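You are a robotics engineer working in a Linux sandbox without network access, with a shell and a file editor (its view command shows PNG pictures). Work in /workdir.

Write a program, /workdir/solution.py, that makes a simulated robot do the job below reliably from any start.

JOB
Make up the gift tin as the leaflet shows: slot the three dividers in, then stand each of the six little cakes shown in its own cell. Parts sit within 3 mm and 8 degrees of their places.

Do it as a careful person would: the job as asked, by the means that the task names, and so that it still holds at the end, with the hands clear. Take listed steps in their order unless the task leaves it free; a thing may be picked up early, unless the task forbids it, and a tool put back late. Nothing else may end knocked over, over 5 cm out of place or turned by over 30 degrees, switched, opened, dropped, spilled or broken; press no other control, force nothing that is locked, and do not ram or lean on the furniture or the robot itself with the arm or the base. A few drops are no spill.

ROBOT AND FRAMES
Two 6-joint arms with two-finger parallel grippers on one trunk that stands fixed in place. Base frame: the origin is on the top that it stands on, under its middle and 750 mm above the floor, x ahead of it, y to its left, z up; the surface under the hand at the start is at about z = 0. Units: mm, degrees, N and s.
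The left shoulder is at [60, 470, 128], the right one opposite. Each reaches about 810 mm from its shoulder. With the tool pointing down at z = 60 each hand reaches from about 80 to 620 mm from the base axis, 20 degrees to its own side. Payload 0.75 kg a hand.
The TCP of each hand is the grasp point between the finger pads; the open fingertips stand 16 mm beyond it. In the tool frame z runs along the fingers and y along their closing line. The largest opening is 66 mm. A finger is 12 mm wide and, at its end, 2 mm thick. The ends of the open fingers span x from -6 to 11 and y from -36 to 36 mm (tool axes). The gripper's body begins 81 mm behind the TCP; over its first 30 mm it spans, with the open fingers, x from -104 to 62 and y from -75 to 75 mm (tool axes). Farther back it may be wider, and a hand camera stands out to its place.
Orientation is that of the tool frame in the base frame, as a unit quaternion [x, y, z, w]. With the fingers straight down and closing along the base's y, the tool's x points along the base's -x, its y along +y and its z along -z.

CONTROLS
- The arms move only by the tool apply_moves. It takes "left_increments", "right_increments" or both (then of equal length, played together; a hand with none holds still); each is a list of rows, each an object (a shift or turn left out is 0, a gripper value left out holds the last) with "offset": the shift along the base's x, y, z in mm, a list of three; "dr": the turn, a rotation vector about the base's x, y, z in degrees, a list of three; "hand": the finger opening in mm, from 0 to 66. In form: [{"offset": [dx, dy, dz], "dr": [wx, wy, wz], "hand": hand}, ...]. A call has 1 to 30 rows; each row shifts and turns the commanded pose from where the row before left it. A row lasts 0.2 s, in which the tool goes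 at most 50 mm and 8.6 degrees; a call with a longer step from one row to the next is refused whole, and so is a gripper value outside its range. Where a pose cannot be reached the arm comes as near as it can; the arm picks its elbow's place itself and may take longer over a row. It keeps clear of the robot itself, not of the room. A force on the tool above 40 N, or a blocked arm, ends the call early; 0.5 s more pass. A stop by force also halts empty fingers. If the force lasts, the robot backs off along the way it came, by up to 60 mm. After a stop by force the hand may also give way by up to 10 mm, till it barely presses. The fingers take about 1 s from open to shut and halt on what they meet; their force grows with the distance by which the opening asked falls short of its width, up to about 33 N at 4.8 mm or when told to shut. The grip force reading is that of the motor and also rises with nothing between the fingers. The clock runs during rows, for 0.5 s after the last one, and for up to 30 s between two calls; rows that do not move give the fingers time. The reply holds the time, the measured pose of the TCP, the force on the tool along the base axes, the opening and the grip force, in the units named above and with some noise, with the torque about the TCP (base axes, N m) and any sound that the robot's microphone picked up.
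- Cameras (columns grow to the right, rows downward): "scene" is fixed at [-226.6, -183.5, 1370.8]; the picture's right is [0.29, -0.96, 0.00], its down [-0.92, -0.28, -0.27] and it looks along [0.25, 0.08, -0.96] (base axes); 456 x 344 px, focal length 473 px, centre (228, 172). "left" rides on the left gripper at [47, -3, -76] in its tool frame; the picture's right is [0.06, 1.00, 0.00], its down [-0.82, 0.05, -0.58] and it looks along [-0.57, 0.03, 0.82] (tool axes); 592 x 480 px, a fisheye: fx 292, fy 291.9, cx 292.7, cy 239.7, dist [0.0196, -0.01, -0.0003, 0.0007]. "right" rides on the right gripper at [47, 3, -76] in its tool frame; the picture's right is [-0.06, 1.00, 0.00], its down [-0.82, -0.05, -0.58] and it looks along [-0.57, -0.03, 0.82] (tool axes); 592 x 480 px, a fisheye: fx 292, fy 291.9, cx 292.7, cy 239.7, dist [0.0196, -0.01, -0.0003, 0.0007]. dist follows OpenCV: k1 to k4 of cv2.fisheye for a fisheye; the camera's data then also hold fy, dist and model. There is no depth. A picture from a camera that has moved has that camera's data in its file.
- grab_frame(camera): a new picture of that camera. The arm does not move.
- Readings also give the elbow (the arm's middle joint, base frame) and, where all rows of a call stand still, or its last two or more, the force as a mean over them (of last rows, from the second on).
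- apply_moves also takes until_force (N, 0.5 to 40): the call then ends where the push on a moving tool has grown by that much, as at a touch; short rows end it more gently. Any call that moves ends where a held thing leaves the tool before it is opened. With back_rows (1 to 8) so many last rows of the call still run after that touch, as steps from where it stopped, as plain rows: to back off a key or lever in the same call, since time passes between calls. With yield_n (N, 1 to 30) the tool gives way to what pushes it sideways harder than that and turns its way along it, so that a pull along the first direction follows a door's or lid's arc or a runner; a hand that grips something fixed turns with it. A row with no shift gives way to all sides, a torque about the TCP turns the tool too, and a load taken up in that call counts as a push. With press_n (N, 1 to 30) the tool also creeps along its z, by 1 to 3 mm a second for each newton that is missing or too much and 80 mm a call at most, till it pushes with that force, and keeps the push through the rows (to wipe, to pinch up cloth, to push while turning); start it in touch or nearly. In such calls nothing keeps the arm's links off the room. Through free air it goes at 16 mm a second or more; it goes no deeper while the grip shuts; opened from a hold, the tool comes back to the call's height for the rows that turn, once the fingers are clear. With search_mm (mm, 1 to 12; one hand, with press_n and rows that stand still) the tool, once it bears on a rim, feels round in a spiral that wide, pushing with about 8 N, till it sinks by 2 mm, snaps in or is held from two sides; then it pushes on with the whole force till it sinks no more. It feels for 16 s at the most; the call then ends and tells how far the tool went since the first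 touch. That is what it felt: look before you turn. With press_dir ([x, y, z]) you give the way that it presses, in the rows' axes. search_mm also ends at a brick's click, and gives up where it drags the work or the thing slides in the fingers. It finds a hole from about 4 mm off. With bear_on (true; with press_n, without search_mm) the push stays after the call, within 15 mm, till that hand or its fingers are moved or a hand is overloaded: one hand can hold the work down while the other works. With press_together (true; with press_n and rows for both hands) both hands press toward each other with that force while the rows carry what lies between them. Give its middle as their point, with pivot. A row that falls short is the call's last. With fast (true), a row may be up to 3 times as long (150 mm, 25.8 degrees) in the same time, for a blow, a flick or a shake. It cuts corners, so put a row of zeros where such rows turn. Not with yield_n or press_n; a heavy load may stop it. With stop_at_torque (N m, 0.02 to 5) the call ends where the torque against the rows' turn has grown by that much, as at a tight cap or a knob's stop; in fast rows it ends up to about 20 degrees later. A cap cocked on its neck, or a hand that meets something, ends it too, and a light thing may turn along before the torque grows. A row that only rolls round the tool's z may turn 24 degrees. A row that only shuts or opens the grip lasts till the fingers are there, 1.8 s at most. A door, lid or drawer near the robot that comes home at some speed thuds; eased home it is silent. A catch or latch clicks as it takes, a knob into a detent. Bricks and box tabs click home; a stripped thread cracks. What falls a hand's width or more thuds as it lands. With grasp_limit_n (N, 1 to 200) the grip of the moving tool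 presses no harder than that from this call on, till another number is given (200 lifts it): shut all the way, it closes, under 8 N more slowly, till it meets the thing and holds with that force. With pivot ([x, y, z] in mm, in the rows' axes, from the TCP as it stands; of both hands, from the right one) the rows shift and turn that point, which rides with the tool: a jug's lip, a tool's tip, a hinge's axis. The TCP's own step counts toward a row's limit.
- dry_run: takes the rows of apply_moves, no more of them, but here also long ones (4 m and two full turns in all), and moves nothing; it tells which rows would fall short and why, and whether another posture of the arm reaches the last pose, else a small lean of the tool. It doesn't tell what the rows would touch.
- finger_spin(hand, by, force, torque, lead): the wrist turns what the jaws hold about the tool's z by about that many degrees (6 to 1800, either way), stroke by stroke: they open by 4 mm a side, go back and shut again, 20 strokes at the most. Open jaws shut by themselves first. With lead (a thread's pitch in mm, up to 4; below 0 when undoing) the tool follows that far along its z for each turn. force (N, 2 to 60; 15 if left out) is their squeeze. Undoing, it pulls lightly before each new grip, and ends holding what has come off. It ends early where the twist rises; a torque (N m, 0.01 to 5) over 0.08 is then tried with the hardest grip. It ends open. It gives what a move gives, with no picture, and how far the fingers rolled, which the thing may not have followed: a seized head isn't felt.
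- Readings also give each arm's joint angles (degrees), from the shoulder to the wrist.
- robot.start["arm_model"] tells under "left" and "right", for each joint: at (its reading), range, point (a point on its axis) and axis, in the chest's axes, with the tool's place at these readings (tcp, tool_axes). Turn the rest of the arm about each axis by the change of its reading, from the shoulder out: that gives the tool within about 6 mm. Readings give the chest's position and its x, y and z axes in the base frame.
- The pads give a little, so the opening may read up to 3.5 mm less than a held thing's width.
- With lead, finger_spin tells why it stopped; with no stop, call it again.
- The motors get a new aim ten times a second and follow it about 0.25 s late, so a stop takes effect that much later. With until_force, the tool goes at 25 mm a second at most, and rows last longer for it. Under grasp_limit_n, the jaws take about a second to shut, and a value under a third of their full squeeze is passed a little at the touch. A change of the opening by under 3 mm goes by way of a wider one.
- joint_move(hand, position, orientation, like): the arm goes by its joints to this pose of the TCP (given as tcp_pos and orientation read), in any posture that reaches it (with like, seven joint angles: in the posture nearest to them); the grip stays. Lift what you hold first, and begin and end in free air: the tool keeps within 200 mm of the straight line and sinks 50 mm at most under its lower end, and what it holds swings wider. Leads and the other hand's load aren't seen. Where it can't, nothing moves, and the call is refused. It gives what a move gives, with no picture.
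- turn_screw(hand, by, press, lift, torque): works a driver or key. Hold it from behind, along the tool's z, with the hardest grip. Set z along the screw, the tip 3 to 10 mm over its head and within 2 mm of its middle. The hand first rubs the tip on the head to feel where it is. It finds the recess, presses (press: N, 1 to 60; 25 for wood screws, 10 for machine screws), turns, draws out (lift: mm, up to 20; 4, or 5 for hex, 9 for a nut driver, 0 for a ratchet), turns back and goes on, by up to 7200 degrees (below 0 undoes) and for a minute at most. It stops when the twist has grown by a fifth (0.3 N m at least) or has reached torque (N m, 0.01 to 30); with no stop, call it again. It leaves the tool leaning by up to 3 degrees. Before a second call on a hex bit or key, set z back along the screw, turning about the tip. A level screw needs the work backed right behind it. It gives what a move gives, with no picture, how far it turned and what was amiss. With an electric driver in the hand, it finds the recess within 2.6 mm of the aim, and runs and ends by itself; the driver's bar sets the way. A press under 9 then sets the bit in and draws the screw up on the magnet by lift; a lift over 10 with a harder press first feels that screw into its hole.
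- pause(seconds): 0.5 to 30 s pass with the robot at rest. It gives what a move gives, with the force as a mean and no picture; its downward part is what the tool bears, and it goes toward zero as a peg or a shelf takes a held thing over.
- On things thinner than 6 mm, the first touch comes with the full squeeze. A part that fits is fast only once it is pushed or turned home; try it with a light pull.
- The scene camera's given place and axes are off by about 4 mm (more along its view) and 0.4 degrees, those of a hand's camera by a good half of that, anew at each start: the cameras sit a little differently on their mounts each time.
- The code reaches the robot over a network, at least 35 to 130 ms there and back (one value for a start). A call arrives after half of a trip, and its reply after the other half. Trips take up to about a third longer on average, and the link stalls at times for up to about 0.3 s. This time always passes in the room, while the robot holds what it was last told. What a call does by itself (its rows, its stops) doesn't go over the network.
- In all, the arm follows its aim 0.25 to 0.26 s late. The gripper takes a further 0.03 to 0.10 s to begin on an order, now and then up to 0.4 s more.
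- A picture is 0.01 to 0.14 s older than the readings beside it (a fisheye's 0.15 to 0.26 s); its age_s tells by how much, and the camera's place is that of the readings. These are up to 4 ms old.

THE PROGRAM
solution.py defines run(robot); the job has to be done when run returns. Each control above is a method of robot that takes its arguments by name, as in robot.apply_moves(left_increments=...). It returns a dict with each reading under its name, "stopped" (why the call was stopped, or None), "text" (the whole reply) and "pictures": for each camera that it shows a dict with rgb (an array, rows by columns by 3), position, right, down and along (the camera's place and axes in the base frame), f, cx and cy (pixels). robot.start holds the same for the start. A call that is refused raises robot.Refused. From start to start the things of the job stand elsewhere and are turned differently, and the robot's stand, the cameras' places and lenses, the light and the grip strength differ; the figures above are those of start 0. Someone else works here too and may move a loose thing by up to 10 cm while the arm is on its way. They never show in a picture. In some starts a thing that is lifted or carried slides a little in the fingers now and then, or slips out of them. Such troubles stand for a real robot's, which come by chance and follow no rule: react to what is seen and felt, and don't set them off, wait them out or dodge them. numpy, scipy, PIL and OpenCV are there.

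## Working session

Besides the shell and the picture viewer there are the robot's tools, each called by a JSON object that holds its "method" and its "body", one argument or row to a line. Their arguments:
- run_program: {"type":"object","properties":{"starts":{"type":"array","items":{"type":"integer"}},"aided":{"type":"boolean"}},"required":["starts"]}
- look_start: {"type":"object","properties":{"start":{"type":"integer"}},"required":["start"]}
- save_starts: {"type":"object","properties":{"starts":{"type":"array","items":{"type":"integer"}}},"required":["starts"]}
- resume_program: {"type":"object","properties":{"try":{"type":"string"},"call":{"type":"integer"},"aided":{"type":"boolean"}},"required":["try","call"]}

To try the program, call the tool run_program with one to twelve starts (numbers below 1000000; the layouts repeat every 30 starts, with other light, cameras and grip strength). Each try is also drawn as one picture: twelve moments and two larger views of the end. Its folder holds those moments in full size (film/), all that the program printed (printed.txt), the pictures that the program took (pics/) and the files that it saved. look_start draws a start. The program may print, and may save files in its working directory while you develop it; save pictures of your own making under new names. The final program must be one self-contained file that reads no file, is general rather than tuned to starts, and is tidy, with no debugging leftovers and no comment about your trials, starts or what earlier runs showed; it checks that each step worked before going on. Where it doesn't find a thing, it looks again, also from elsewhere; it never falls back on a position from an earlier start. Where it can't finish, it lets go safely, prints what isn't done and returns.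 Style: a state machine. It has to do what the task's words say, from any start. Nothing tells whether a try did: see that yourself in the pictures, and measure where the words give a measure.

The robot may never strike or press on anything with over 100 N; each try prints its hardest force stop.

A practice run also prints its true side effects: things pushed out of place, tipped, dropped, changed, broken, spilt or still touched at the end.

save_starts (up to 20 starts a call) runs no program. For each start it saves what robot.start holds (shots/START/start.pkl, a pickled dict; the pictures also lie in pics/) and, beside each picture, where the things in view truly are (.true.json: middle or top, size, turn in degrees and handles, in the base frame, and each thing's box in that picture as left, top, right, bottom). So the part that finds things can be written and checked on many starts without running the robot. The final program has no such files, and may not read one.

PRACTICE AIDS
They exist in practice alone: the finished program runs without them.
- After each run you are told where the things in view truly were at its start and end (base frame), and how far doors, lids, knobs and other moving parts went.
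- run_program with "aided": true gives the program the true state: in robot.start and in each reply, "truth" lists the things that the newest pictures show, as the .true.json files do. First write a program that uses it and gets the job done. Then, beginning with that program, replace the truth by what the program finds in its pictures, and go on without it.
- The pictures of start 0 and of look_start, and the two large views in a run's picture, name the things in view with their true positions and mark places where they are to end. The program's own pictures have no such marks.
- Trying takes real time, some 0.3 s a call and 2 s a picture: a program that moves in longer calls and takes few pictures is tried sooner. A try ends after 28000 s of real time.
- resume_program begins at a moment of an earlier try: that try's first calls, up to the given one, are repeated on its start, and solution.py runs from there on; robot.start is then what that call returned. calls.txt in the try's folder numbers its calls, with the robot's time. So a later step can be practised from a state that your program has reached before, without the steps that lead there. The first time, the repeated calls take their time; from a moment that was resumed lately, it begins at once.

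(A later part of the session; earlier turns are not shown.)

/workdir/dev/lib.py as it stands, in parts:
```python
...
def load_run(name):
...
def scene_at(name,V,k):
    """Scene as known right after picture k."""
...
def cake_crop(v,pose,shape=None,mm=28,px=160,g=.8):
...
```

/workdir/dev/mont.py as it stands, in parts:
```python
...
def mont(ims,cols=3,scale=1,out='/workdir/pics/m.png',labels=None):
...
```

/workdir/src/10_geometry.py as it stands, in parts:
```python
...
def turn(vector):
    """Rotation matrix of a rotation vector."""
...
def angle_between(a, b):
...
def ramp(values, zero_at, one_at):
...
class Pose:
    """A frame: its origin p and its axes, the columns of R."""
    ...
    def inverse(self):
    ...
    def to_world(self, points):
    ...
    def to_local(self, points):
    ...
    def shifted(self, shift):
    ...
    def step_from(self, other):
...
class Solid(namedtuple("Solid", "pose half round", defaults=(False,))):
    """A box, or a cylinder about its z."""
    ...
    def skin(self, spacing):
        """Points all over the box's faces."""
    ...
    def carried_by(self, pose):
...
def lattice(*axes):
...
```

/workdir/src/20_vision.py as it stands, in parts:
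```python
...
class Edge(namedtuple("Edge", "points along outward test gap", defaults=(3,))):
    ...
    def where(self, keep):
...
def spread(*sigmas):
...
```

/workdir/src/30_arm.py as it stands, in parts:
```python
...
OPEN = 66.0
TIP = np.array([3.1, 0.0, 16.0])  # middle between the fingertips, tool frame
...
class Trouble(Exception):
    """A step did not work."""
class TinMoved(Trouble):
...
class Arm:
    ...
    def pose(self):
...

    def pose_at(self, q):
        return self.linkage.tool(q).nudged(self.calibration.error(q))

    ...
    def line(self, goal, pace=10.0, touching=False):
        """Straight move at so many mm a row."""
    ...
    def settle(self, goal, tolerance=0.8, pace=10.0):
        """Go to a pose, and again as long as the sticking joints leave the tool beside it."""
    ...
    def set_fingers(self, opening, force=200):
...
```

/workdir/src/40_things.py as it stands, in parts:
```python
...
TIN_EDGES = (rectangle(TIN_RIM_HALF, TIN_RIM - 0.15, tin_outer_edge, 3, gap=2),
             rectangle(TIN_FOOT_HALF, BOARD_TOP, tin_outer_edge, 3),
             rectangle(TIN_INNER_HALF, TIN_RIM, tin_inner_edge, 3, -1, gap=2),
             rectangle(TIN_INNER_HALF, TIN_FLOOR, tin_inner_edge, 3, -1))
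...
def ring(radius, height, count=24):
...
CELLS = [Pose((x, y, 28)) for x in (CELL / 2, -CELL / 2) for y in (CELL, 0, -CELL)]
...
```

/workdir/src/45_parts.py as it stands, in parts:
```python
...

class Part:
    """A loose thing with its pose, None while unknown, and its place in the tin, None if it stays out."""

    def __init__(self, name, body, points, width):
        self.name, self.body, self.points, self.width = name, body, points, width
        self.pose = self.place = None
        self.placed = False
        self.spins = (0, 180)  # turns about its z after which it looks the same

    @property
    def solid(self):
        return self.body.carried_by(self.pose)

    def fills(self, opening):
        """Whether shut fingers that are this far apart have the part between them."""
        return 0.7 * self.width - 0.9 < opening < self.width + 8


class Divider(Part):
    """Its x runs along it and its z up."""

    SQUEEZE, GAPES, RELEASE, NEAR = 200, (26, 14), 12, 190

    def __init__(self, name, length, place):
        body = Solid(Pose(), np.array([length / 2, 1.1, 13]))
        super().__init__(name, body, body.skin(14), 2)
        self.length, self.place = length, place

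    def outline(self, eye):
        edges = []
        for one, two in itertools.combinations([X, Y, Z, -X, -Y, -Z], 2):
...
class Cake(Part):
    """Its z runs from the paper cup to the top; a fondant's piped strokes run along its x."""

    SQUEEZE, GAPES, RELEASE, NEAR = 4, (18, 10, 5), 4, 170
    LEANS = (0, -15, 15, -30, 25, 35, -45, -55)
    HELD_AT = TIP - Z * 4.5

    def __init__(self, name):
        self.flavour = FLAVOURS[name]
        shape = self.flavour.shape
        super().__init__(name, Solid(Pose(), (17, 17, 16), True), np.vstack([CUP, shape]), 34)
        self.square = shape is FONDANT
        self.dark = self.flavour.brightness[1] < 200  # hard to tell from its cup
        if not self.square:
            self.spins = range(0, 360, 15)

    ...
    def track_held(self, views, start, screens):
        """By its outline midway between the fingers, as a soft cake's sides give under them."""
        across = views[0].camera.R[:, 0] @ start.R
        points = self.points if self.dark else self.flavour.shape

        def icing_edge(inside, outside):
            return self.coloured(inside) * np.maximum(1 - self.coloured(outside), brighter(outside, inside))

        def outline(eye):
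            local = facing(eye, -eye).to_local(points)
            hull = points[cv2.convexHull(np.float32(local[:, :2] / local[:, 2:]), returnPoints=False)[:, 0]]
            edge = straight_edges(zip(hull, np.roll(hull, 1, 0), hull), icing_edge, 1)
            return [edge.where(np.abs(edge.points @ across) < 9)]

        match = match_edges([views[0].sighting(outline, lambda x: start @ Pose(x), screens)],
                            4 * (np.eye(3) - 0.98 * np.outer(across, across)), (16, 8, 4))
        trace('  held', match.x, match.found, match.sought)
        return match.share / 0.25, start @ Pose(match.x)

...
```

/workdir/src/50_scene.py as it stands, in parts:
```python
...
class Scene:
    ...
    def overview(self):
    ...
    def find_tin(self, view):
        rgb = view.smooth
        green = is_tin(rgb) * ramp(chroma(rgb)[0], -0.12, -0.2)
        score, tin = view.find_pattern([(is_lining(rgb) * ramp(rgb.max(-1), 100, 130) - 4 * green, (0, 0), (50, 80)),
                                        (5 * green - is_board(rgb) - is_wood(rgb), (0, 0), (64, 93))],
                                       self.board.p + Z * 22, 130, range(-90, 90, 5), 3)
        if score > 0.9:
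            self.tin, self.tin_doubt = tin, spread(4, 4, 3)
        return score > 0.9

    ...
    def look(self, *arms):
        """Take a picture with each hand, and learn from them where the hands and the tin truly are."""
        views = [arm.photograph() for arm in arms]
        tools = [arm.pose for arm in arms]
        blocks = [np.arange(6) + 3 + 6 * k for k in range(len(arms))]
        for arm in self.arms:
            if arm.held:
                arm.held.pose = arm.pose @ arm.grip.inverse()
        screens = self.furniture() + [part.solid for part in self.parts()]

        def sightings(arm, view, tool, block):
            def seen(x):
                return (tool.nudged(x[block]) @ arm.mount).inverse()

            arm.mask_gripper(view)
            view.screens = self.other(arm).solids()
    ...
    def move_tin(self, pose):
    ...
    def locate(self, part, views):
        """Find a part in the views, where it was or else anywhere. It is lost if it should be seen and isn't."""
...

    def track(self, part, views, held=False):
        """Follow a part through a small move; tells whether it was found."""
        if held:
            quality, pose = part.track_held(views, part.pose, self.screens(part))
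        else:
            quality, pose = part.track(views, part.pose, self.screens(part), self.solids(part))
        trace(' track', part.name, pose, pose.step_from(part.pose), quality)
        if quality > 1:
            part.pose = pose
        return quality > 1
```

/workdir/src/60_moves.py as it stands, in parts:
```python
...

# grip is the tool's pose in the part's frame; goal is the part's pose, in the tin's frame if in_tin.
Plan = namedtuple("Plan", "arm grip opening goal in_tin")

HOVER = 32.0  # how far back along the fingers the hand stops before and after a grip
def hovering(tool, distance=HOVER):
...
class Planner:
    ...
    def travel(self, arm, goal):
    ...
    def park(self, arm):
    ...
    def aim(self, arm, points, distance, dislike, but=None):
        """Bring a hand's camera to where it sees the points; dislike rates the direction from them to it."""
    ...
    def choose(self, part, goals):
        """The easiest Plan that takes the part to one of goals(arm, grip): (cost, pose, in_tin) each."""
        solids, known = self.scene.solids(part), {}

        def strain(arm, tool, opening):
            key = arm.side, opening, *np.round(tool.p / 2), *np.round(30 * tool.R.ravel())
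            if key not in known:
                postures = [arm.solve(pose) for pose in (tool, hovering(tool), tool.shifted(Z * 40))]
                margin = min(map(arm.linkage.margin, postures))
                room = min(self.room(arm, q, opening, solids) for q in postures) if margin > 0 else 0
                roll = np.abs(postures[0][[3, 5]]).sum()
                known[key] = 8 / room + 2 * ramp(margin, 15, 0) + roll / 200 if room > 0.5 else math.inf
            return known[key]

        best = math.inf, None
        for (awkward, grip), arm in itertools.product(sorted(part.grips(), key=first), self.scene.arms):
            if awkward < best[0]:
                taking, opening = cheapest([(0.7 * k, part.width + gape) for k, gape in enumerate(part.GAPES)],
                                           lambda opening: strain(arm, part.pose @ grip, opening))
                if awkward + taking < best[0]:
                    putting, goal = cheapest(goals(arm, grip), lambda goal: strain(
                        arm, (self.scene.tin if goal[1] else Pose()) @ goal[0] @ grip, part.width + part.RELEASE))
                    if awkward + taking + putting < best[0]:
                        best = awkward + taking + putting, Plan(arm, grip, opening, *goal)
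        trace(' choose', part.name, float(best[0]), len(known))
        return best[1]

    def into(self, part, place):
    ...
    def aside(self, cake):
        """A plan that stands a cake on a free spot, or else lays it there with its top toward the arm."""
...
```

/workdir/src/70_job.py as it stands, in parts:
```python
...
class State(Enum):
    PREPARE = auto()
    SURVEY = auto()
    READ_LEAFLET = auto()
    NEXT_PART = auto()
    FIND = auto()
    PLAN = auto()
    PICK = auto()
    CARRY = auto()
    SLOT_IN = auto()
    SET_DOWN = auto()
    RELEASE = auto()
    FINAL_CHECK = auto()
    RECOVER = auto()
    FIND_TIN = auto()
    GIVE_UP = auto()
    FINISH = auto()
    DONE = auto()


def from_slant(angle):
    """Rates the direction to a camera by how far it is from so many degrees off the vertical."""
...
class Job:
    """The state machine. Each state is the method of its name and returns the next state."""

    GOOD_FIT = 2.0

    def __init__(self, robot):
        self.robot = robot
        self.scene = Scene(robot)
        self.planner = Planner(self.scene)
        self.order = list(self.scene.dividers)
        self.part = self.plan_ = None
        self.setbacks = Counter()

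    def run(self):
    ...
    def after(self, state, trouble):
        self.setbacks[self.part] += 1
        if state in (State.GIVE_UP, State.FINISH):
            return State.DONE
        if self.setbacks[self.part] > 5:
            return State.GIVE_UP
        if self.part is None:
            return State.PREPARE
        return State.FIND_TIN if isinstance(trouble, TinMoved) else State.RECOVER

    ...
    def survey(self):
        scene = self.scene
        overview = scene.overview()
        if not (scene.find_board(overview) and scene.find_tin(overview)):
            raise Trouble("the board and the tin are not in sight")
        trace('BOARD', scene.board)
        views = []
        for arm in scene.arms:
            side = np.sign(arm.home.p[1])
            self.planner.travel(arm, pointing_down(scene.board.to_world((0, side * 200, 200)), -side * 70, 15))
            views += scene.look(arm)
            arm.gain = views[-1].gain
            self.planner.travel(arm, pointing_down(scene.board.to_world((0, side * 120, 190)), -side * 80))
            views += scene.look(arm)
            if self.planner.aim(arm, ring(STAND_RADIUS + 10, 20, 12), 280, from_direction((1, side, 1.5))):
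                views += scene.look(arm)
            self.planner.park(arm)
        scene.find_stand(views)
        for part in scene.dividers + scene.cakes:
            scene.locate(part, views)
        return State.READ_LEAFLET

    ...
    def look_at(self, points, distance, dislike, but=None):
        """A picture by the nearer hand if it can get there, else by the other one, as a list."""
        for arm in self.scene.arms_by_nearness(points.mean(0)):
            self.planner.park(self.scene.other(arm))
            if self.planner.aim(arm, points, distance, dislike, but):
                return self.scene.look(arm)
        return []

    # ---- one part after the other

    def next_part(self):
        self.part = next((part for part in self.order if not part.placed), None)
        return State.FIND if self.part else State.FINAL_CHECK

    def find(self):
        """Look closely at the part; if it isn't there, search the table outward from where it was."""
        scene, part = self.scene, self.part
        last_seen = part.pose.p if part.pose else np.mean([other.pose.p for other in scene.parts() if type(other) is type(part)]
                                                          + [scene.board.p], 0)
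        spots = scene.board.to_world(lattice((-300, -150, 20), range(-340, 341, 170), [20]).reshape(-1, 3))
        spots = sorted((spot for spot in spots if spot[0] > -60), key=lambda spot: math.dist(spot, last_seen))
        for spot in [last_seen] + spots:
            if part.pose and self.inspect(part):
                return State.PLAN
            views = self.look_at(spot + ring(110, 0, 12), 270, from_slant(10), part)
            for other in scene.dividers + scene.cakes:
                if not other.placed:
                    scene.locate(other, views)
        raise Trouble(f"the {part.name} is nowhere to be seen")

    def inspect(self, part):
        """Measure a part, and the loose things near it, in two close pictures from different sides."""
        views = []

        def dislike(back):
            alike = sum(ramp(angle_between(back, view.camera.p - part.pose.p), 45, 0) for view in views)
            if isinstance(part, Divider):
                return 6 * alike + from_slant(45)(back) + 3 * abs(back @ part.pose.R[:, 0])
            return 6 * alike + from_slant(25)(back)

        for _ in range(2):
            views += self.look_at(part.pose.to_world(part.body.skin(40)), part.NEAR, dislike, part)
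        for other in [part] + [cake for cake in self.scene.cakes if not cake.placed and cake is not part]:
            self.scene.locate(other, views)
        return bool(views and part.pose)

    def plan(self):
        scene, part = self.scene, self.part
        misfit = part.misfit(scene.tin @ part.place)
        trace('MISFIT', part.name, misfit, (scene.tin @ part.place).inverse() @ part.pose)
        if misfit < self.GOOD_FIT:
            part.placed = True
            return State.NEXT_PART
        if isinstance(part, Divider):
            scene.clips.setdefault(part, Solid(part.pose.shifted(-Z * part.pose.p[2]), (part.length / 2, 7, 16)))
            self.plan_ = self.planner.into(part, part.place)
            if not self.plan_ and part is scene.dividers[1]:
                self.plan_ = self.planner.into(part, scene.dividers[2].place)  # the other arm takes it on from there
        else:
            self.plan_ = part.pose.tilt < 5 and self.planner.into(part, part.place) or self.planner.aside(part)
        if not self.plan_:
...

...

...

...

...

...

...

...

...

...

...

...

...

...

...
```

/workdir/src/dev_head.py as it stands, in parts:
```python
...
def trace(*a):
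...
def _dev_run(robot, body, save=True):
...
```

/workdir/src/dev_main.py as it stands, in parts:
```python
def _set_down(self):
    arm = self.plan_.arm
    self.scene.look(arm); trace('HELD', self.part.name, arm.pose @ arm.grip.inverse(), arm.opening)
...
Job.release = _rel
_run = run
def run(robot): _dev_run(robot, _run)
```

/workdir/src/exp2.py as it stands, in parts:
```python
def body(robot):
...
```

```bash
cd /workdir && python - <<'E'
p='/workdir/src/45_parts.py';s=open(p).read()
s=s.replace('''        self.dark = self.flavour.brightness[1] < 200  # hard to tell from its cup
''','')
s=s.replace("points = self.points if self.dark else self.flavour.shape","points = self.flavour.shape")
s=s.replace('''    def fills(self, opening):
        """Whether shut fingers that are this far apart have the part between them."""
        return 0.7 * self.width - 0.9 < opening < self.width + 8

''','')
s=s.replace('''        return self.body.carried_by(self.pose)


class Divider''','''        return self.body.carried_by(self.pose)


class Divider''')
s=s.replace('''class Part:
''','''# The fingers come with one of the gapes beyond the part's width, shut to an opening with a force in N, and let go
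# by a gape again. They are sure to have the part if they stay farther apart than felt.
Handling = namedtuple("Handling", "gapes shut force felt release")


class Part:
''')
s=s.replace("    SQUEEZE, GAPES, RELEASE, NEAR = 200, (26, 14), 12, 190\n","    handling = Handling(gapes=(26, 14), shut=0, force=200, felt=0.5, release=12)\n")
s=s.replace("    SQUEEZE, GAPES, RELEASE, NEAR = 4, (18, 10, 5), 4, 170\n","    handling = Handling(gapes=(18, 10, 5), shut=30, force=6, felt=31.5, release=5)\n")
open(p,'w').write(s)
p='/workdir/src/60_moves.py';s=open(p).read()
s=s.replace("part.GAPES","part.handling.gapes").replace("part.RELEASE","part.handling.release")
s=s.replace('''# grip is the tool's pose in the part's frame; goal is the part's pose, in the tin's frame if in_tin.
Plan = namedtuple("Plan", "arm grip opening goal in_tin")''','''# grip is the tool's pose in the part's frame. The part goes from source to goal, which is in the tin's frame if in_tin.
Plan = namedtuple("Plan", "arm grip opening source goal in_tin")''')
s=s.replace("Plan(arm, grip, opening, *goal)","Plan(arm, grip, opening, part.pose, *goal)")
open(p,'w').write(s)
p='/workdir/src/50_scene.py';s=open(p).read()
s=s.replace('''            self.tin, self.tin_doubt = tin, spread(4, 4, 3)
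''','''            self.move_tin(tin)
            self.tin_doubt = spread(4, 4, 3)
''')
open(p,'w').write(s)

p='/workdir/src/70_job.py';s=open(p).read()
head=s[:s.index("    # ---- one part after the other")]
head=head.replace("    PLAN = auto()\n","    CHECK_FIT = auto()\n    CHOOSE_GRIP = auto()\n").replace("self.plan_","self.plan")
head=head.replace('''    GOOD_FIT = 2.0
''','''    GOOD_FIT, SUSPECT_FIT = 2.0, 2.6
    PATIENCE = 10  # tries and troubles with one part
''')
head=head.replace('''        self.setbacks = Counter()
''','''        self.efforts = Counter()
        self.checked = False
''')
head=head.replace('''        self.setbacks[self.part] += 1
        if state in (State.GIVE_UP, State.FINISH):
            return State.DONE
        if self.setbacks[self.part] > 5:
            return State.GIVE_UP
''','''        self.efforts[self.part] += 1
        if state in (State.GIVE_UP, State.FINISH):
            return State.FINISH if state is State.GIVE_UP else State.DONE
        if self.efforts[self.part] > self.PATIENCE:
            return State.GIVE_UP
''')
tail='''    # ---- one part after the other

    def next_part(self):
        for self.part in self.order:
            if not self.part.placed:
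                return State.FIND
        return State.FINISH if self.checked else State.FINAL_CHECK

    def find(self):
        """Look closely at the part; if it isn't there, search the table outward from where it was."""
        scene, part = self.scene, self.part
        last_seen = (part.pose or scene.board).p
        spots = scene.board.to_world(lattice((-300, -150, 20), range(-340, 341, 170), [20]).reshape(-1, 3))
        spots = sorted((spot for spot in spots if spot[0] > -60), key=lambda spot: math.dist(spot, last_seen))
        for spot in [last_seen] + spots:
            if part.pose and self.inspect(part):
                return State.CHECK_FIT
            scene.locate_loose(self.look_at(spot + ring(110, 0, 12), 270, from_slant(10), part))
        raise Trouble(f"the {part.name} is nowhere to be seen")

    def inspect(self, part):
        """Measure a part in two close pictures from different sides, a cake in its cell in one from above."""
        scene, views = self.scene, []
        slant = 45 if isinstance(part, Divider) else 0 if scene.misfit(part) < 6 else 25

        def dislike(back):
            alike = sum(ramp(angle_between(back, view.camera.p - part.pose.p), 45, 0) for view in views)
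            return 6 * alike + from_slant(slant)(back) + 3 * abs(back @ part.pose.R[:, 0]) * isinstance(part, Divider)

        for _ in range(4):
            aimed_at = part.pose.p
            views += self.look_at(part.pose.to_world(part.body.skin(40)), 180, dislike, part)
            scene.locate(part, views)
            if not part.pose:
                break
            if math.dist(part.pose.p, aimed_at) > 20:
                views.clear()
            if len(views) == (2 if slant else 1):
                scene.locate_loose(views, but=part)
                return True
        return False

    def check_fit(self):
        trace('MISFIT', self.part.name, self.scene.misfit(self.part), (self.scene.tin @ self.part.place).inverse() @ self.part.pose)
        self.part.placed = self.scene.misfit(self.part) < self.GOOD_FIT
        if self.part.placed:
            return State.NEXT_PART
        self.efforts[self.part] += 1
        return State.CHOOSE_GRIP if self.efforts[self.part] <= self.PATIENCE else State.GIVE_UP

    def choose_grip(self):
        scene, part = self.scene, self.part
        if isinstance(part, Divider):
            scene.clips.setdefault(part, Solid(part.pose.shifted(-Z * part.pose.p[2]), (part.length / 2, 7, 18)))
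            self.plan = self.planner.into(part, part.place)
            if not self.plan and part is scene.dividers[1]:
                self.plan = self.planner.into(part, scene.dividers[2].place)  # the other arm takes it on from there
        else:
            self.plan = part.pose.tilt < 5 and self.planner.into(part, part.place) or self.planner.aside(part)
        if not self.plan:
            raise Trouble(f"there is no way to take the {part.name}")
        trace('PLAN', self.plan.arm.side, part.pose @ self.plan.grip, self.plan.opening, self.goal @ self.plan.grip, self.goal)
        return State.PICK

    @property
    def goal(self):
        return self.scene.tin @ self.plan.goal if self.plan.in_tin else self.plan.goal

    def pick(self):
        scene, part, (arm, grip, opening, source, *_) = self.scene, self.part, self.plan
        self.checked = False
        self.planner.park(scene.other(arm))
        arm.set_fingers(opening)
        self.planner.travel(arm, hovering(part.pose @ grip, HOVER + 15))
        for _ in range(3):
            arm.settle(hovering(part.pose @ grip), 1.5)
            if not scene.track(part, scene.look(arm)) or math.dist(part.pose.p, source.p) > 8:
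                raise Trouble(f"the {part.name} is no longer where it was")
            if math.dist(hovering(part.pose @ grip).p, arm.pose.p) < 3:
                break
        arm.settle(part.pose @ grip, 1.2, 6)
        arm.set_fingers(part.handling.shut, part.handling.force)
        trace('GRIP', arm.opening, arm.readings[arm.side + '_grip_force'], (part.pose @ grip).step_from(arm.pose))
        if arm.opening > part.width + 5:
            raise Trouble(f"the fingers met something beside the {part.name}")
        offset = arm.pose.to_local(part.pose.p)
        arm.held, arm.grip = part, Pose((offset[0], grip.inverse().p[1], offset[2]), grip.R.T).inverse()
        return State.CARRY

    def holds(self, arm):
        return arm.opening > self.part.handling.felt or self.measure_hold(arm)

    def check_hold(self, *arms):
        if not (self.measure_hold(*arms) or self.holds(arms[0])):
            raise Trouble(f"the {self.part.name} is not in the fingers")

    def measure_hold(self, arm, *watchers):
        """See how the part sits in the fingers now; tells whether it was seen there."""
        views = self.scene.look(arm, *watchers)
        self.part.pose = arm.load
        trace('HELD', self.part.name, arm.opening)
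        seen = self.scene.track(self.part, views, held=True)
        arm.grip = self.part.pose.inverse() @ arm.pose
        return seen

    def carry(self):
        arm, part = self.plan.arm, self.part
        arm.line(arm.pose.shifted(Z * max(50 - arm.load.to_world(part.points)[:, 2].min(), 0)), 8)
        if not self.holds(arm):
            raise Trouble(f"the {part.name} did not come along")
        self.planner.travel(arm, Pose((*self.goal.p[:2], 68), self.goal.R) @ arm.grip)
        return State.SLOT_IN if isinstance(part, Divider) else State.SET_DOWN

    def watch(self, pose):
        """Have the free hand watch the held divider at this pose from the side. Returns the arms that see it."""
        arm, part = self.plan.arm, self.part
        other = self.scene.other(arm)
        part.pose = arm.load
        watching = self.planner.aim(other, pose.to_world(part.body.skin(40)), 220,
                                    lambda back: from_slant(50)(back) + 5 * (1 - abs(back @ pose.R[:, 1])), part)
        return (arm, other) if watching else (arm,)

    def align(self, arms, offset, tolerance):
        """Bring the held part to its goal, moved by offset, by sight."""
        arm = arms[0]
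        for attempt in range(5):
            arm.settle(self.goal @ offset @ arm.grip)
            self.check_hold(*arms)
            trace('ALIGN', self.part.misfit(self.goal @ offset), Pose().step_from(self.part.pose.inverse() @ self.goal @ offset))
            if self.part.misfit(self.goal @ offset) < tolerance + 0.2 * attempt:
                return
        raise Trouble(f"the {self.part.name} could not be lined up")

    def slot_in(self):
        """Dip one end into the tin, ease it against the wall there, then lower the other end and push home."""
        arm, part = self.plan.arm, self.part

        def stage(along, height, dip):
            return Pose((along, 0, height), turn(Y * math.degrees(dip / part.length)))

        def go(*where):
            arm.line(self.goal @ stage(*where) @ arm.grip, 2, touching=where[1] < 20)
            trace(' stage', *where, Pose().step_from(arm.load.inverse() @ self.goal @ stage(*where)))
            return self.goal.to_local(arm.load.p)[0]

        arms = self.watch(self.goal @ stage(0, 33, 0))
        self.check_hold(*arms)
        self.align(arms, stage(-1.5, 33, 7), 1.3)
        along = go(-1.5, 24, 7)
        for _ in range(4):
            if along < 0.2:
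                along = go(0.7, 24, 7)
        go(max(along + 0.3, 0.7), 15, 0)
        self.scene.tin_doubt += spread(1, 1, 0.5)
        self.check_hold(*arms)
        trace('DIPPED', part.misfit(self.goal @ stage(0, 15, 0)), Pose().step_from(part.pose.inverse() @ self.goal))
        if part.misfit(self.goal @ stage(0, 15, 0)) > 5:
            raise Trouble(f"the {part.name} caught on the tin")
        go(0, -2, 0)
        return State.RELEASE

    def set_down(self):
        """Lower the part till it stands; lift it a little and try again while it comes down beside its goal."""
        arm = self.plan.arm
        self.check_hold(arm)
        arm.settle(self.goal.shifted(Z * 32) @ arm.grip, 1.5)
        self.align([arm], Pose(Z * 6 @ self.goal.R), 2)
        for tolerance in (0.8, 1, 1.2, 1.5):
            arm.settle(self.goal.shifted(Z * 4) @ arm.grip, 1.2)
            arm.line(self.goal.shifted(-Z) @ arm.grip, 2, touching=True)
            miss = arm.load.p - self.goal.p
            trace('SEATED', miss)
            if not self.plan.in_tin or math.hypot(*miss[:2]) < tolerance and miss[2] < 2 * tolerance:
                break
        return State.RELEASE

    def release(self):
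        arm, part = self.plan.arm, self.part
        arm.set_fingers(part.width + part.handling.release + 12 * (not self.plan.in_tin))
        arm.held = None
        part.pose = self.goal
        self.withdraw(arm)
        return State.FIND

    def withdraw(self, arm):
        """Back an empty hand out along its fingers, and open it once it is clear."""
        if arm.pose.to_world(TIP)[2] < 55:
            back = hovering(arm.pose)
            arm.line(back.shifted(Z * max(55 - back.to_world(TIP)[2], 0)), 6)
            self.scene.tin_doubt += spread(1, 1, 0.5)
        arm.set_fingers(OPEN)

    def final_check(self):
        """Look at the whole tin from above; what seems to have moved is looked at closely once more."""
        scene = self.scene
        views = self.look_at(scene.tin.to_world([cell.p for cell in CELLS]), 260, from_slant(0))
        for part in self.order:
            scene.locate(part, views)
            part.placed = bool(views and part.pose) and scene.misfit(part) < self.SUSPECT_FIT
            trace('FINAL', part.name, part.pose and scene.misfit(part))
        self.checked = True
        return State.NEXT_PART

    # ---- when something has gone wrong, and the end

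    def recover(self):
        for arm in self.scene.arms:
            if arm.held and self.holds(arm):
                return State.CARRY
            self.empty(arm)
        return State.FIND

    def empty(self, arm):
        if arm.held:
            arm.held.pose = Pose((*arm.load.p[:2], 25), arm.load.R)
        arm.held = None
        if arm.opening < OPEN - 3:
            arm.set_fingers(max(arm.opening + 4, self.part.width + self.part.handling.release))
            self.withdraw(arm)

    def find_tin(self):
        scene = self.scene
        for arm in scene.arms:
            arm.line(arm.pose.shifted(Z * max(90 - arm.pose.p[2], 0)))
            self.planner.park(arm)
        if not scene.find_tin(scene.overview()):
            raise TinMoved("the tin is not in sight")
        self.look_at(scene.tin.to_world(TIN_EDGES[0].points[::8]), 260, from_slant(25))
        return State.RECOVER

    def give_up(self):
        """Put a part that is still held back where it was taken."""
        if self.plan and self.plan.arm.held:
            self.plan = self.plan._replace(goal=self.plan.source, in_tin=False)
            self.carry()
            self.set_down()
            self.release()
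        return State.FINISH

    def finish(self):
        for arm in self.scene.arms:
            self.empty(arm)
            if self.scene.tin:
                self.planner.park(arm)
        return State.DONE


def run(robot):
    Job(robot).run()
'''
head=head.replace('''        for part in scene.dividers + scene.cakes:
            scene.locate(part, views)
        return State.READ_LEAFLET''','''        scene.locate_loose(views)
        return State.READ_LEAFLET''')
open(p,'w').write(head+tail)

p='/workdir/src/50_scene.py';s=open(p).read()
s=s.replace('''    def track(self, part, views, held=False):''','''    def locate_loose(self, views, but=None):
        for part in self.dividers + self.cakes:
            if not part.placed and part is not but:
                self.locate(part, views)

    def misfit(self, part):
        return part.misfit(self.tin @ part.place)

    def track(self, part, views, held=False):''')
s=s.replace("arm.held.pose = arm.pose @ arm.grip.inverse()","arm.held.pose = arm.load")
open(p,'w').write(s)
p='/workdir/src/30_arm.py';s=open(p).read()
s=s.replace('''    def pose_at(self, q):''','''    @property
    def load(self):
        """The pose of the held part."""
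        return self.pose @ self.grip.inverse()

    def pose_at(self, q):''')
open(p,'w').write(s)
open('/workdir/src/dev_main.py','w').write('''_run = run
def run(robot): _dev_run(robot, _run)
''')
E
cat > dev/report.py <<'E'
"""Summary of runs: troubles and end errors from the traces' TRUE lines (aided runs)."""
import sys,glob,re,pickle,math,numpy as np
def truth_upto(calls):
    T={}
    for c in calls:
        if isinstance(c[2],dict):
            for t in c[2].get('truth') or []:
                if 'size' in t: T[t['name']]=t
    return T
names=['pink fondant cake','chocolate truffle','green macaron','lemon fondant cake','raspberry dome','coconut ball']
cells=[(x,y) for x in(29.5,-29.5) for y in(59,0,-59)]
for pat in sys.argv[1:]:
  for run in sorted(glob.glob('/workdir/runs/'+pat+'*'),key=lambda r:(r.split('_start')[0],int(r.split('start')[-1]))):
    tr=open(run+'/trace.txt').read()
    out=run.split('/')[-1]+' picks %d'%tr.count('STATE PICK')+' '+tr.strip().split('\n')[-1]
    try:
        calls,_=pickle.load(open(run+'/calls.pkl','rb'));T=truth_upto(calls);T0=truth_upto(calls[:12])
        tin=T['gift tin'];a=math.radians(tin['yaw']+90);R=np.array([[math.cos(a),-math.sin(a)],[math.sin(a),math.cos(a)]])
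        out+=' tin %+d %+d %+d°'%(*(np.subtract(tin['centre'],T0['gift tin']['centre'])[:2]),tin['yaw']+90)+' err '+' '.join('%.1f'%math.dist(T[n]['centre'][:2],tin['centre'][:2]+R@c)+('/t%d'%T[n]['tilt'] if T[n]['tilt'] else '') for n,c in zip(names,cells))
    except Exception as e: pass
    print(out)
    for l in tr.split('\n'):
        if 'TROUBLE' in l or 'Error' in l: print('    ',l[:150])
E
sh dev/build.sh
```

```text
(no output)
```

{"method": "run_program", "body": {
  "starts": [1,2,12,13],
  "aided": true
}}

```text
start 1: the program ran to its end; ended at 477 s after 219 calls; force stops 0; side effects: none; picture: runs/014_start1/film.png
truly, at the start (base frame, mm): long divider middle [190.0, 170.0, 21.0], turned -180.0 degrees; short divider middle [190.0, 220.0, 21.0], turned -180.0 degrees; short divider middle [190.0, 270.0, 21.0], turned -180.0 degrees; pink fondant cake middle [204.0, -203.0, 24.0], turned -56.0 degrees; chocolate truffle middle [63.0, -169.0, 25.0], turned -105.0 degrees; green macaron middle [262.0, -206.0, 23.0], turned 81.0 degrees; lemon fondant cake middle [262.0, -272.0, 24.0], turned 90.0 degrees; raspberry dome middle [84.0, -67.0, 24.0], turned -94.0 degrees; coconut ball middle [190.0, -272.0, 25.0], turned 99.0 degrees; gift tin leaflet middle [453.0, 59.0, 133.0], turned -92.0 degrees; gift tin middle [190.0, 5.0, 22.0], turned -90.0 degrees; apricot dome middle [262.0, -140.0, 24.0], turned 72.0 degrees; blue pastry board middle [190.0, 5.0, 9.0], turned -90.0 degrees; purple macaron middle [118.0, -140.0, 23.0], turned 90.0 degrees
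truly, at the end (base frame, mm): long divider middle [191.0, 7.0, 25.0], turned 90.0 degrees; short divider middle [191.0, 37.0, 25.0], turned -180.0 degrees; short divider middle [190.0, -23.0, 25.0], turned 180.0 degrees; pink fondant cake middle [204.0, -205.0, 24.0], turned -57.0 degrees; chocolate truffle middle [63.0, -169.0, 25.0], turned -105.0 degrees; green macaron middle [262.0, -205.0, 23.0], turned 81.0 degrees; lemon fondant cake middle [262.0, -271.0, 24.0], turned 90.0 degrees; raspberry dome middle [84.0, -67.0, 24.0], turned -94.0 degrees; coconut ball middle [190.0, -271.0, 25.0], turned 99.0 degrees; apricot dome middle [262.0, -139.0, 24.0], turned 72.0 degrees; purple macaron middle [118.0, -140.0, 23.0], turned 90.0 degrees; gift tin leaflet middle [453.0, 59.0, 133.0], turned -92.0 degrees
truly, parts that move: light switch rocker turns from -7 (shut) to 7 (open) degrees: 7 at the start, 7 to 7 on the way, 7 at the end
pick: the right arm stopped: stopped in row 2 (right hand): the held thing left the tool; the commanded pose is now the measured one
pick: the right arm stopped: stopped in row 2 (right hand): the held thing left the tool; the commanded pose is now the measured one
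pick: the right arm stopped: stopped in row 2 (right hand): the held thing left the tool; the commanded pose is now the measured one
pick: the right arm stopped: stopped in row 2 (right hand): the held thing left the tool; the commanded pose is now the measured one
pick: the right arm stopped: stopped in row 2 (right hand): the held thing left the tool; the commanded pose is now the measured one
Not done: pink fondant, chocolate truffle, green macaron, lemon fondant, raspberry dome, coconut ball

start 2: the program ran to its end; ended at 559 s after 251 calls; force stops 0; side effects: none; picture: runs/014_start2/film.png
truly, at the start (base frame, mm): long divider middle [290.0, 170.0, 21.0], turned -180.0 degrees; short divider middle [290.0, 220.0, 21.0], turned -180.0 degrees; short divider middle [290.0, 270.0, 21.0], turned -180.0 degrees; pink fondant cake middle [92.0, -85.0, 16.0], turned 102.0 degrees; chocolate truffle middle [304.0, -183.0, 25.0], turned 12.0 degrees; green macaron middle [193.0, -3.0, 23.0], turned 158.0 degrees; lemon fondant cake middle [362.0, -272.0, 24.0], turned 90.0 degrees; raspberry dome middle [274.0, -124.0, 24.0], turned -92.0 degrees; coconut ball middle [395.0, -26.0, 25.0], turned -5.0 degrees; apricot dome middle [362.0, -140.0, 24.0], turned 72.0 degrees; purple macaron middle [218.0, -140.0, 23.0], turned 90.0 degrees; gift tin middle [290.0, 5.0, 22.0], turned -90.0 degrees; blue pastry board middle [290.0, 5.0, 9.0], turned -90.0 degrees; gift tin leaflet middle [570.0, -23.0, 133.0], turned -92.0 degrees
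truly, at the end (base frame, mm): long divider middle [289.0, 4.0, 25.0], turned 90.0 degrees; short divider middle [289.0, -26.0, 25.0], turned 180.0 degrees; short divider middle [289.0, 33.0, 25.0], turned 180.0 degrees; pink fondant cake middle [91.0, -76.0, 16.0], turned 95.0 degrees; chocolate truffle middle [304.0, -183.0, 25.0], turned 12.0 degrees; green macaron middle [193.0, -3.0, 23.0], turned 158.0 degrees; lemon fondant cake middle [362.0, -272.0, 24.0], turned 90.0 degrees; raspberry dome middle [274.0, -124.0, 24.0], turned -92.0 degrees; coconut ball middle [395.0, -26.0, 25.0], turned -5.0 degrees; purple macaron middle [218.0, -140.0, 23.0], turned 90.0 degrees; apricot dome middle [362.0, -140.0, 24.0], turned 72.0 degrees
carry: the left arm stopped: stopped in row 1 (left hand): the held thing left the tool; the commanded pose is now the measured one
carry: the pink fondant did not come along
carry: the pink fondant did not come along
carry: the pink fondant did not come along
carry: the pink fondant did not come along
carry: the pink fondant did not come along
give_up: the pink fondant did not come along
Not done: pink fondant, chocolate truffle, green macaron, lemon fondant, raspberry dome, coconut ball

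start 12: the program ran to its end; ended at 1051 s after 615 calls; force stops 0; side effects: petit pink broken; picture: runs/014_start12/film.png
truly, at the start (base frame, mm): long divider middle [290.0, 70.0, 21.0], turned -180.0 degrees; short divider middle [290.0, 120.0, 21.0], turned -180.0 degrees; short divider middle [290.0, 170.0, 21.0], turned -180.0 degrees; pink fondant cake middle [218.0, -372.0, 24.0], turned 108.0 degrees; chocolate truffle middle [105.0, -237.0, 17.0], turned -12.0 degrees; green macaron middle [261.0, -290.0, 23.0], turned 102.0 degrees; lemon fondant cake middle [331.0, -309.0, 24.0], turned 71.0 degrees; raspberry dome middle [166.0, -189.0, 24.0], turned -156.0 degrees; coconut ball middle [290.0, -372.0, 25.0], turned 99.0 degrees; apricot dome middle [362.0, -240.0, 24.0], turned 72.0 degrees; purple macaron middle [218.0, -240.0, 23.0], turned 90.0 degrees; gift tin middle [290.0, -95.0, 22.0], turned -90.0 degrees; door lever middle [726.0, 711.0, 271.0], turned to -0.0 degrees (shut 0.0, open 40.0); blue pastry board middle [290.0, -95.0, 9.0], turned -90.0 degrees; gift tin leaflet middle [569.0, -149.0, 133.0], turned -91.0 degrees
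truly, at the end (base frame, mm): long divider middle [289.0, -95.0, 25.0], turned 90.0 degrees; short divider middle [289.0, -125.0, 25.0], turned 180.0 degrees; short divider middle [289.0, -66.0, 25.0], turned 180.0 degrees; pink fondant cake middle [318.0, -37.0, 28.0], turned 82.0 degrees; chocolate truffle middle [318.0, -95.0, 29.0], turned -131.0 degrees; green macaron middle [317.0, -154.0, 27.0], turned 12.0 degrees; lemon fondant cake middle [260.0, -37.0, 28.0], turned 89.0 degrees; raspberry dome middle [260.0, -97.0, 28.0], turned -141.0 degrees; coconut ball middle [258.0, -153.0, 29.0], turned -12.0 degrees; purple macaron middle [218.0, -240.0, 23.0], turned 90.0 degrees; apricot dome middle [362.0, -240.0, 24.0], turned 72.0 degrees; gift tin middle [289.0, -95.0, 22.0], turned -90.0 degrees; blue pastry board middle [290.0, -95.0, 9.0], turned -90.0 degrees; gift tin leaflet middle [569.0, -149.0, 133.0], turned -91.0 degrees
truly, parts that move: door lever turns from 0 (shut) to 40 (open) degrees: -0 at the start, -0 to -0 on the way, -0 at the end
pick: no free way for the right arm
pick: the right arm stopped: stopped in row 2 (right hand): the held thing left the tool; the commanded pose is now the measured one
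pick: no free way for the right arm
pick: the right arm stopped: stopped in row 2 (right hand): the held thing left the tool; the commanded pose is now the measured one
carry: the right arm stopped: stopped in row 1 (right hand): the held thing left the tool; the commanded pose is now the measured one
set_down: the coconut ball could not be lined up
set_down: the coconut ball could not be lined up
set_down: the coconut ball could not be lined up
set_down: the coconut ball could not be lined up
give_up: the coconut ball could not be lined up
Not done: coconut ball

start 13: the program ran to its end; ended at 1021 s after 557 calls; force stops 0; side effects: none; picture: runs/014_start13/film.png
truly, at the start (base frame, mm): long divider middle [340.0, 120.0, 21.0], turned -180.0 degrees; short divider middle [340.0, 170.0, 21.0], turned -180.0 degrees; short divider middle [340.0, 220.0, 21.0], turned -180.0 degrees; pink fondant cake middle [226.0, -132.0, 24.0], turned -64.0 degrees; chocolate truffle middle [124.0, -205.0, 17.0], turned 111.0 degrees; green macaron middle [412.0, -256.0, 23.0], turned 81.0 degrees; lemon fondant cake middle [349.0, -223.0, 24.0], turned -148.0 degrees; raspberry dome middle [441.0, -61.0, 24.0], turned 3.0 degrees; coconut ball middle [340.0, -322.0, 25.0], turned 99.0 degrees; purple macaron middle [268.0, -190.0, 23.0], turned 90.0 degrees; gift tin middle [340.0, -45.0, 22.0], turned -90.0 degrees; blue pastry board middle [340.0, -45.0, 9.0], turned -90.0 degrees; apricot dome middle [412.0, -190.0, 24.0], turned 72.0 degrees; gift tin leaflet middle [598.0, -63.0, 133.0], turned -88.0 degrees
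truly, at the end (base frame, mm): long divider middle [342.0, -48.0, 25.0], turned 91.0 degrees; short divider middle [342.0, -77.0, 25.0], turned 1.0 degrees; short divider middle [342.0, -18.0, 25.0], turned -179.0 degrees; pink fondant cake middle [370.0, 11.0, 28.0], turned -89.0 degrees; chocolate truffle middle [372.0, -47.0, 29.0], turned -9.0 degrees; green macaron middle [371.0, -106.0, 27.0], turned -9.0 degrees; lemon fondant cake middle [312.0, 11.0, 28.0], turned -90.0 degrees; raspberry dome middle [312.0, -47.0, 28.0], turned 66.0 degrees; coconut ball middle [340.0, -322.0, 25.0], turned 99.0 degrees; purple macaron middle [268.0, -190.0, 23.0], turned 90.0 degrees; apricot dome middle [412.0, -190.0, 24.0], turned 72.0 degrees; gift tin middle [342.0, -48.0, 22.0], turned -89.0 degrees; blue pastry board middle [340.0, -45.0, 9.0], turned -90.0 degrees
carry: the right arm stopped: stopped in row 1 (right hand): the held thing left the tool; the commanded pose is now the measured one
carry: the pink fondant did not come along
carry: the right arm stopped: stopped in row 1 (right hand): the held thing left the tool; the commanded pose is now the measured one
carry: the left arm stopped: stopped in row 1 (left hand): the held thing left the tool; the commanded pose is now the measured one
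Not done: raspberry dome, coconut ball
```

```bash
cd /workdir && awk '/STATE FIND pink/{f=1} /STATE FIND choc/{f=0} f' runs/014_start12/trace.txt | grep -vE "(cake|locate) (choc|coco|green|purple|rasp|apri|lemon)| aim | look |  cake|STATE (CHECK|CHOOSE|RECO|FIND)|choose|  held" | cut -c1-150 | head -70; cat > /tmp/a.py <<'E'
import pickle
calls,_=pickle.load(open('/workdir/runs/014_start12/calls.pkl','rb'))
for i,c in enumerate(calls):
    if c[0]=='apply_moves' and 150<i<290:
        rows=c[1].get('right_increments')
        if rows and 'hand' in rows[0] and rows[0]['hand']<50: print(i,rows[0]['hand'],c[1]['grasp_limit_n'],c[2]['right_gripper_width'],c[2]['right_grip_force'],end=' | ')
E
python /tmp/a.py; grep TEXT runs/014_start12/trace.txt | cut -c1-140 | grep -v "left the tool" | head
```

```text
[179 p54]  locate pink fondant <221.6 -370.2 23.9 y23.5 t0.0> -> <222.9 -368.1 23.9 y18.7 t0.0> 1.42
[182 p55]  locate pink fondant <222.9 -368.1 23.9 y18.7 t0.0> -> <223.7 -367.9 24.1 y17.6 t0.0> 1.41
[182 p55] MISFIT pink fondant 352.86 <-101.3 -338.0 -3.9 y17.6 t0.0>
[182 p55] PLAN right <226.7 -367.0 35.6 y-162.4 t180.0> 52 <328.3 -30.0 39.5 y180.0 t180.0> <325.2 -30.0 28.0 y-0.0 t0.0>
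[182 p55] STATE PICK pink fondant
[183 p55] TROUBLE no free way for the right arm
[187 p56]  locate pink fondant <223.7 -367.9 24.1 y17.6 t0.0> -> <223.8 -368.1 23.9 y17.1 t0.0> 1.43
[189 p57]  locate pink fondant <223.8 -368.1 23.9 y17.1 t0.0> -> <223.8 -367.9 23.8 y18.0 t0.0> 1.44
[189 p57] MISFIT pink fondant 353.13 <-101.3 -338.3 -4.2 y18.0 t0.0>
[189 p57] PLAN right <226.7 -366.9 35.3 y-162.0 t180.0> 52 <328.3 -29.6 39.5 y180.0 t180.0> <325.2 -29.6 28.0 y-0.0 t0.0>
[189 p57] STATE PICK pink fondant
[193 p58]  track pink fondant <224.2 -367.1 23.9 y18.0 t0.0> [0.4 0.8 0.1 0.0 0.0 0.0] 1.40
[196 p58] TEXT stopped in row 2 (right hand): the held thing left the tool; the commanded pose is now the measured one
[196 p58] TROUBLE the right arm stopped: stopped in row 2 (right hand): the held thing left the tool; the commanded pose is now the measured one
[201 p59]  locate pink fondant <224.2 -367.1 23.9 y18.0 t0.0> -> <223.1 -367.7 23.9 y19.5 t0.0> 1.39
[203 p60]  locate pink fondant <223.1 -367.7 23.9 y19.5 t0.0> -> <224.0 -367.9 23.9 y19.1 t0.0> 1.38
[203 p60] MISFIT pink fondant 353.10 <-101.3 -338.2 -4.1 y19.0 t0.0>
[203 p60] PLAN right <226.9 -366.9 35.4 y-160.9 t180.0> 52 <327.6 -29.5 39.5 y-179.9 t180.0> <324.5 -29.5 28.0 y0.1 t0.0>
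[203 p60] STATE PICK pink fondant
[204 p60] TROUBLE no free way for the right arm
[208 p61]  locate pink fondant <224.0 -367.9 23.9 y19.1 t0.0> -> <223.5 -368.4 23.9 y17.8 t0.0> 1.41
[210 p62]  locate pink fondant <223.5 -368.4 23.9 y17.8 t0.0> -> <223.8 -368.6 23.8 y19.2 t0.0> 1.41
[210 p62] MISFIT pink fondant 353.93 <-101.7 -339.0 -4.2 y19.1 t0.0>
[210 p62] PLAN right <226.7 -367.5 35.3 y-160.8 t180.0> 52 <328.0 -29.4 39.5 y-179.9 t180.0> <324.9 -29.4 28.0 y0.1 t0.0>
[210 p62] STATE PICK pink fondant
[214 p63]  track pink fondant <224.7 -367.4 23.7 y23.2 t0.0> [0.9 1.1 -0.1 0.0 0.0 4.0] 1.35
[216 p63] GRIP 29.90 0.60 [1.8 -0.7 2.1 0.3 -0.5 -0.9]
[216 p63] STATE CARRY pink fondant
[218 p64]    TRUE pink fondant cake [218 -371 66] 107 0
[218 p64] HELD pink fondant 29.90
[218 p64]  track pink fondant <224.6 -366.4 66.1 y24.3 t0.6> [0.6 0.2 -0.0 0.0 0.0 0.0] 2.82
[219 p64] STATE SET_DOWN pink fondant
[220 p65]    TRUE pink fondant cake [316 -35 70] 83 1
[220 p65] HELD pink fondant 29.90
[220 p65]  track pink fondant <322.6 -30.3 69.8 y0.4 t0.3> [0.1 -0.0 -0.0 0.0 0.0 0.0] 2.59
[230 p66]    TRUE pink fondant cake [318 -35 34] 83 1
[230 p66] HELD pink fondant 29.90
[230 p66]  track pink fondant <324.5 -29.9 33.8 y0.2 t0.1> [-0.0 -0.0 0.4 0.0 0.0 0.0] 2.71
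[230 p66] ALIGN 0.96 [-0.8 -0.4 -0.2 -0.1 0.1 0.2]
[233 p66] SEATED [0.8 -0.0 -1.2]
[235 p66] SEATED [-0.3 -1.0 -1.6]
[239 p66] SEATED [-0.3 -0.6 -0.3]
[239 p66] STATE RELEASE pink fondant
[244 p67]    TRUE short divider [290 -123 25] 180 0
[244 p67]    TRUE short divider [290 -65 25] 180 3
[244 p67]    TRUE pink fondant cake [319 -36 28] 82 0
[244 p67]  locate pink fondant <325.3 -29.5 28.0 y-0.1 t0.0> -> <324.8 -30.3 28.0 y-4.7 t0.0> 1.44
[244 p67] MISFIT pink fondant 1.72 <-1.0 -0.4 -0.0 y-4.6 t0.0>
[244 p67] STATE NEXT_PART pink fondant
196 30.0 6 29.9 0.5 | 197 39.0 200 39.0 0.1 | 216 30.0 6 29.9 0.6 | 240 39.0 200 38.5 0.0 | 255 30.0 6 32.8 5.7 | 264 39.0 200 38.7 0.0 | 278 30.0 6 32.8 4.3 | 
```

```bash
cd /workdir && cat > /tmp/a.py <<'E'
exec(open('/workdir/dev/lib.py').read())
r='014_start12';calls,V=load_run(r)
last=None
for i,c in enumerate(calls):
    if isinstance(c[2],dict):
        for t in c[2].get('truth') or []:
            if 'pink' in t['name']:
                d=[b for a,b in t.items() if a not in('box','name')]
                if d!=last: print(i,d)
                last=d
for i in (192,194,195,196,213,215,216,231,232,233,234,235,238,239): print(i,calls[i][2].get('right_force'),end=' ')
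ims=[];lab=[]
S=pickle.load(open('/workdir/runs/'+r+'/snaps.pkl','rb'))
for k in (55,57,58,59,60,62,63,64,65,66,67,74):
    sc=scene_at(r,V,k);c=sc.by['pink fondant']
    ims.append(cake_crop(V[k],c.pose,px=150,mm=34));lab.append(k)
mont(ims,6,labels=lab)
E
python /tmp/a.py
```

```text
0 [[218.0, -372.0, 24.0], [34.0, 34.0, 31.0], 108.0, 0, [8.0, 39.0]]
216 [[218.0, -371.0, 24.0], [34.0, 34.0, 31.0], 107.0, 0, [8.0, 39.0]]
217 [[218.0, -371.0, 66.0], [34.0, 34.0, 31.0], 107.0, 0, [50.0, 82.0]]
218 [[218.0, -371.0, 66.0], [34.0, 34.0, 31.0], 107.0, 0, [51.0, 82.0]]
219 [[316.0, -35.0, 70.0], [34.0, 34.0, 31.0], 83.0, 1, [54.0, 86.0]]
221 [[321.0, -38.0, 57.0], [34.0, 34.0, 31.0], 83.0, 1, [41.0, 73.0]]
222 [[319.0, -35.0, 57.0], [34.0, 34.0, 31.0], 83.0, 1, [41.0, 73.0]]
224 [[320.0, -33.0, 35.0], [34.0, 34.0, 31.0], 83.0, 1, [19.0, 51.0]]
225 [[319.0, -33.0, 34.0], [34.0, 34.0, 31.0], 83.0, 1, [19.0, 50.0]]
228 [[318.0, -35.0, 32.0], [34.0, 34.0, 31.0], 83.0, 1, [17.0, 48.0]]
229 [[318.0, -35.0, 34.0], [34.0, 34.0, 31.0], 83.0, 1, [18.0, 49.0]]
231 [[320.0, -35.0, 34.0], [34.0, 34.0, 31.0], 83.0, 1, [18.0, 50.0]]
232 [[320.0, -34.0, 32.0], [34.0, 34.0, 31.0], 83.0, 1, [16.0, 48.0]]
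233 [[320.0, -34.0, 28.0], [34.0, 34.0, 31.0], 83.0, 0, [12.0, 43.0]]
234 [[320.0, -34.0, 32.0], [34.0, 34.0, 31.0], 82.0, 0, [16.0, 47.0]]
235 [[319.0, -35.0, 28.0], [34.0, 34.0, 31.0], 83.0, 0, [12.0, 43.0]]
236 [[319.0, -33.0, 34.0], [34.0, 34.0, 31.0], 82.0, 0, [18.0, 50.0]]
237 [[318.0, -34.0, 32.0], [34.0, 34.0, 31.0], 82.0, 0, [17.0, 48.0]]
238 [[320.0, -34.0, 34.0], [34.0, 34.0, 31.0], 82.0, 0, [18.0, 49.0]]
239 [[319.0, -35.0, 29.0], [34.0, 34.0, 31.0], 82.0, 0, [14.0, 45.0]]
240 [[319.0, -35.0, 28.0], [34.0, 34.0, 31.0], 82.0, 0, [12.0, 43.0]]
241 [[319.0, -36.0, 28.0], [34.0, 34.0, 31.0], 82.0, 0, [12.0, 43.0]]
288 [[319.0, -35.0, 28.0], [34.0, 34.0, 31.0], 82.0, 0, [12.0, 43.0]]
290 [[319.0, -36.0, 28.0], [34.0, 34.0, 31.0], 82.0, 0, [12.0, 43.0]]
291 [[319.0, -35.0, 28.0], [34.0, 34.0, 31.0], 82.0, 0, [12.0, 43.0]]
306 [[319.0, -36.0, 28.0], [34.0, 34.0, 31.0], 82.0, 0, [12.0, 43.0]]
360 [[319.0, -35.0, 28.0], [34.0, 34.0, 31.0], 82.0, 0, [12.0, 43.0]]
361 [[319.0, -36.0, 28.0], [34.0, 34.0, 31.0], 82.0, 0, [12.0, 43.0]]
486 [[319.0, -35.0, 28.0], [34.0, 34.0, 31.0], 82.0, 0, [12.0, 43.0]]
503 [[318.0, -37.0, 28.0], [34.0, 34.0, 31.0], 82.0, 0, [12.0, 43.0]]
192 [-0.1, -0.1, 2.9] 194 [0.7, 0.2, 4.2] 195 [-0.2, 1.0, 2.4] 196 [-1.1, 1.4, 1.2] 213 [1.4, -0.8, 3.7] 215 [0.8, 1.0, 3.6] 216 [2.1, 2.9, 0.6] 231 [-4.0, -5.4, 1.3] 232 [-2.5, -4.4, 2.4] 233 [1.8, 1.6, 2.6] 234 [3.4, 3.3, -4.9] 235 [0.9, 1.2, 4.3] 238 [-0.3, 0.0, -1.1] 239 [1.3, 1.1, 3.3] 
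```

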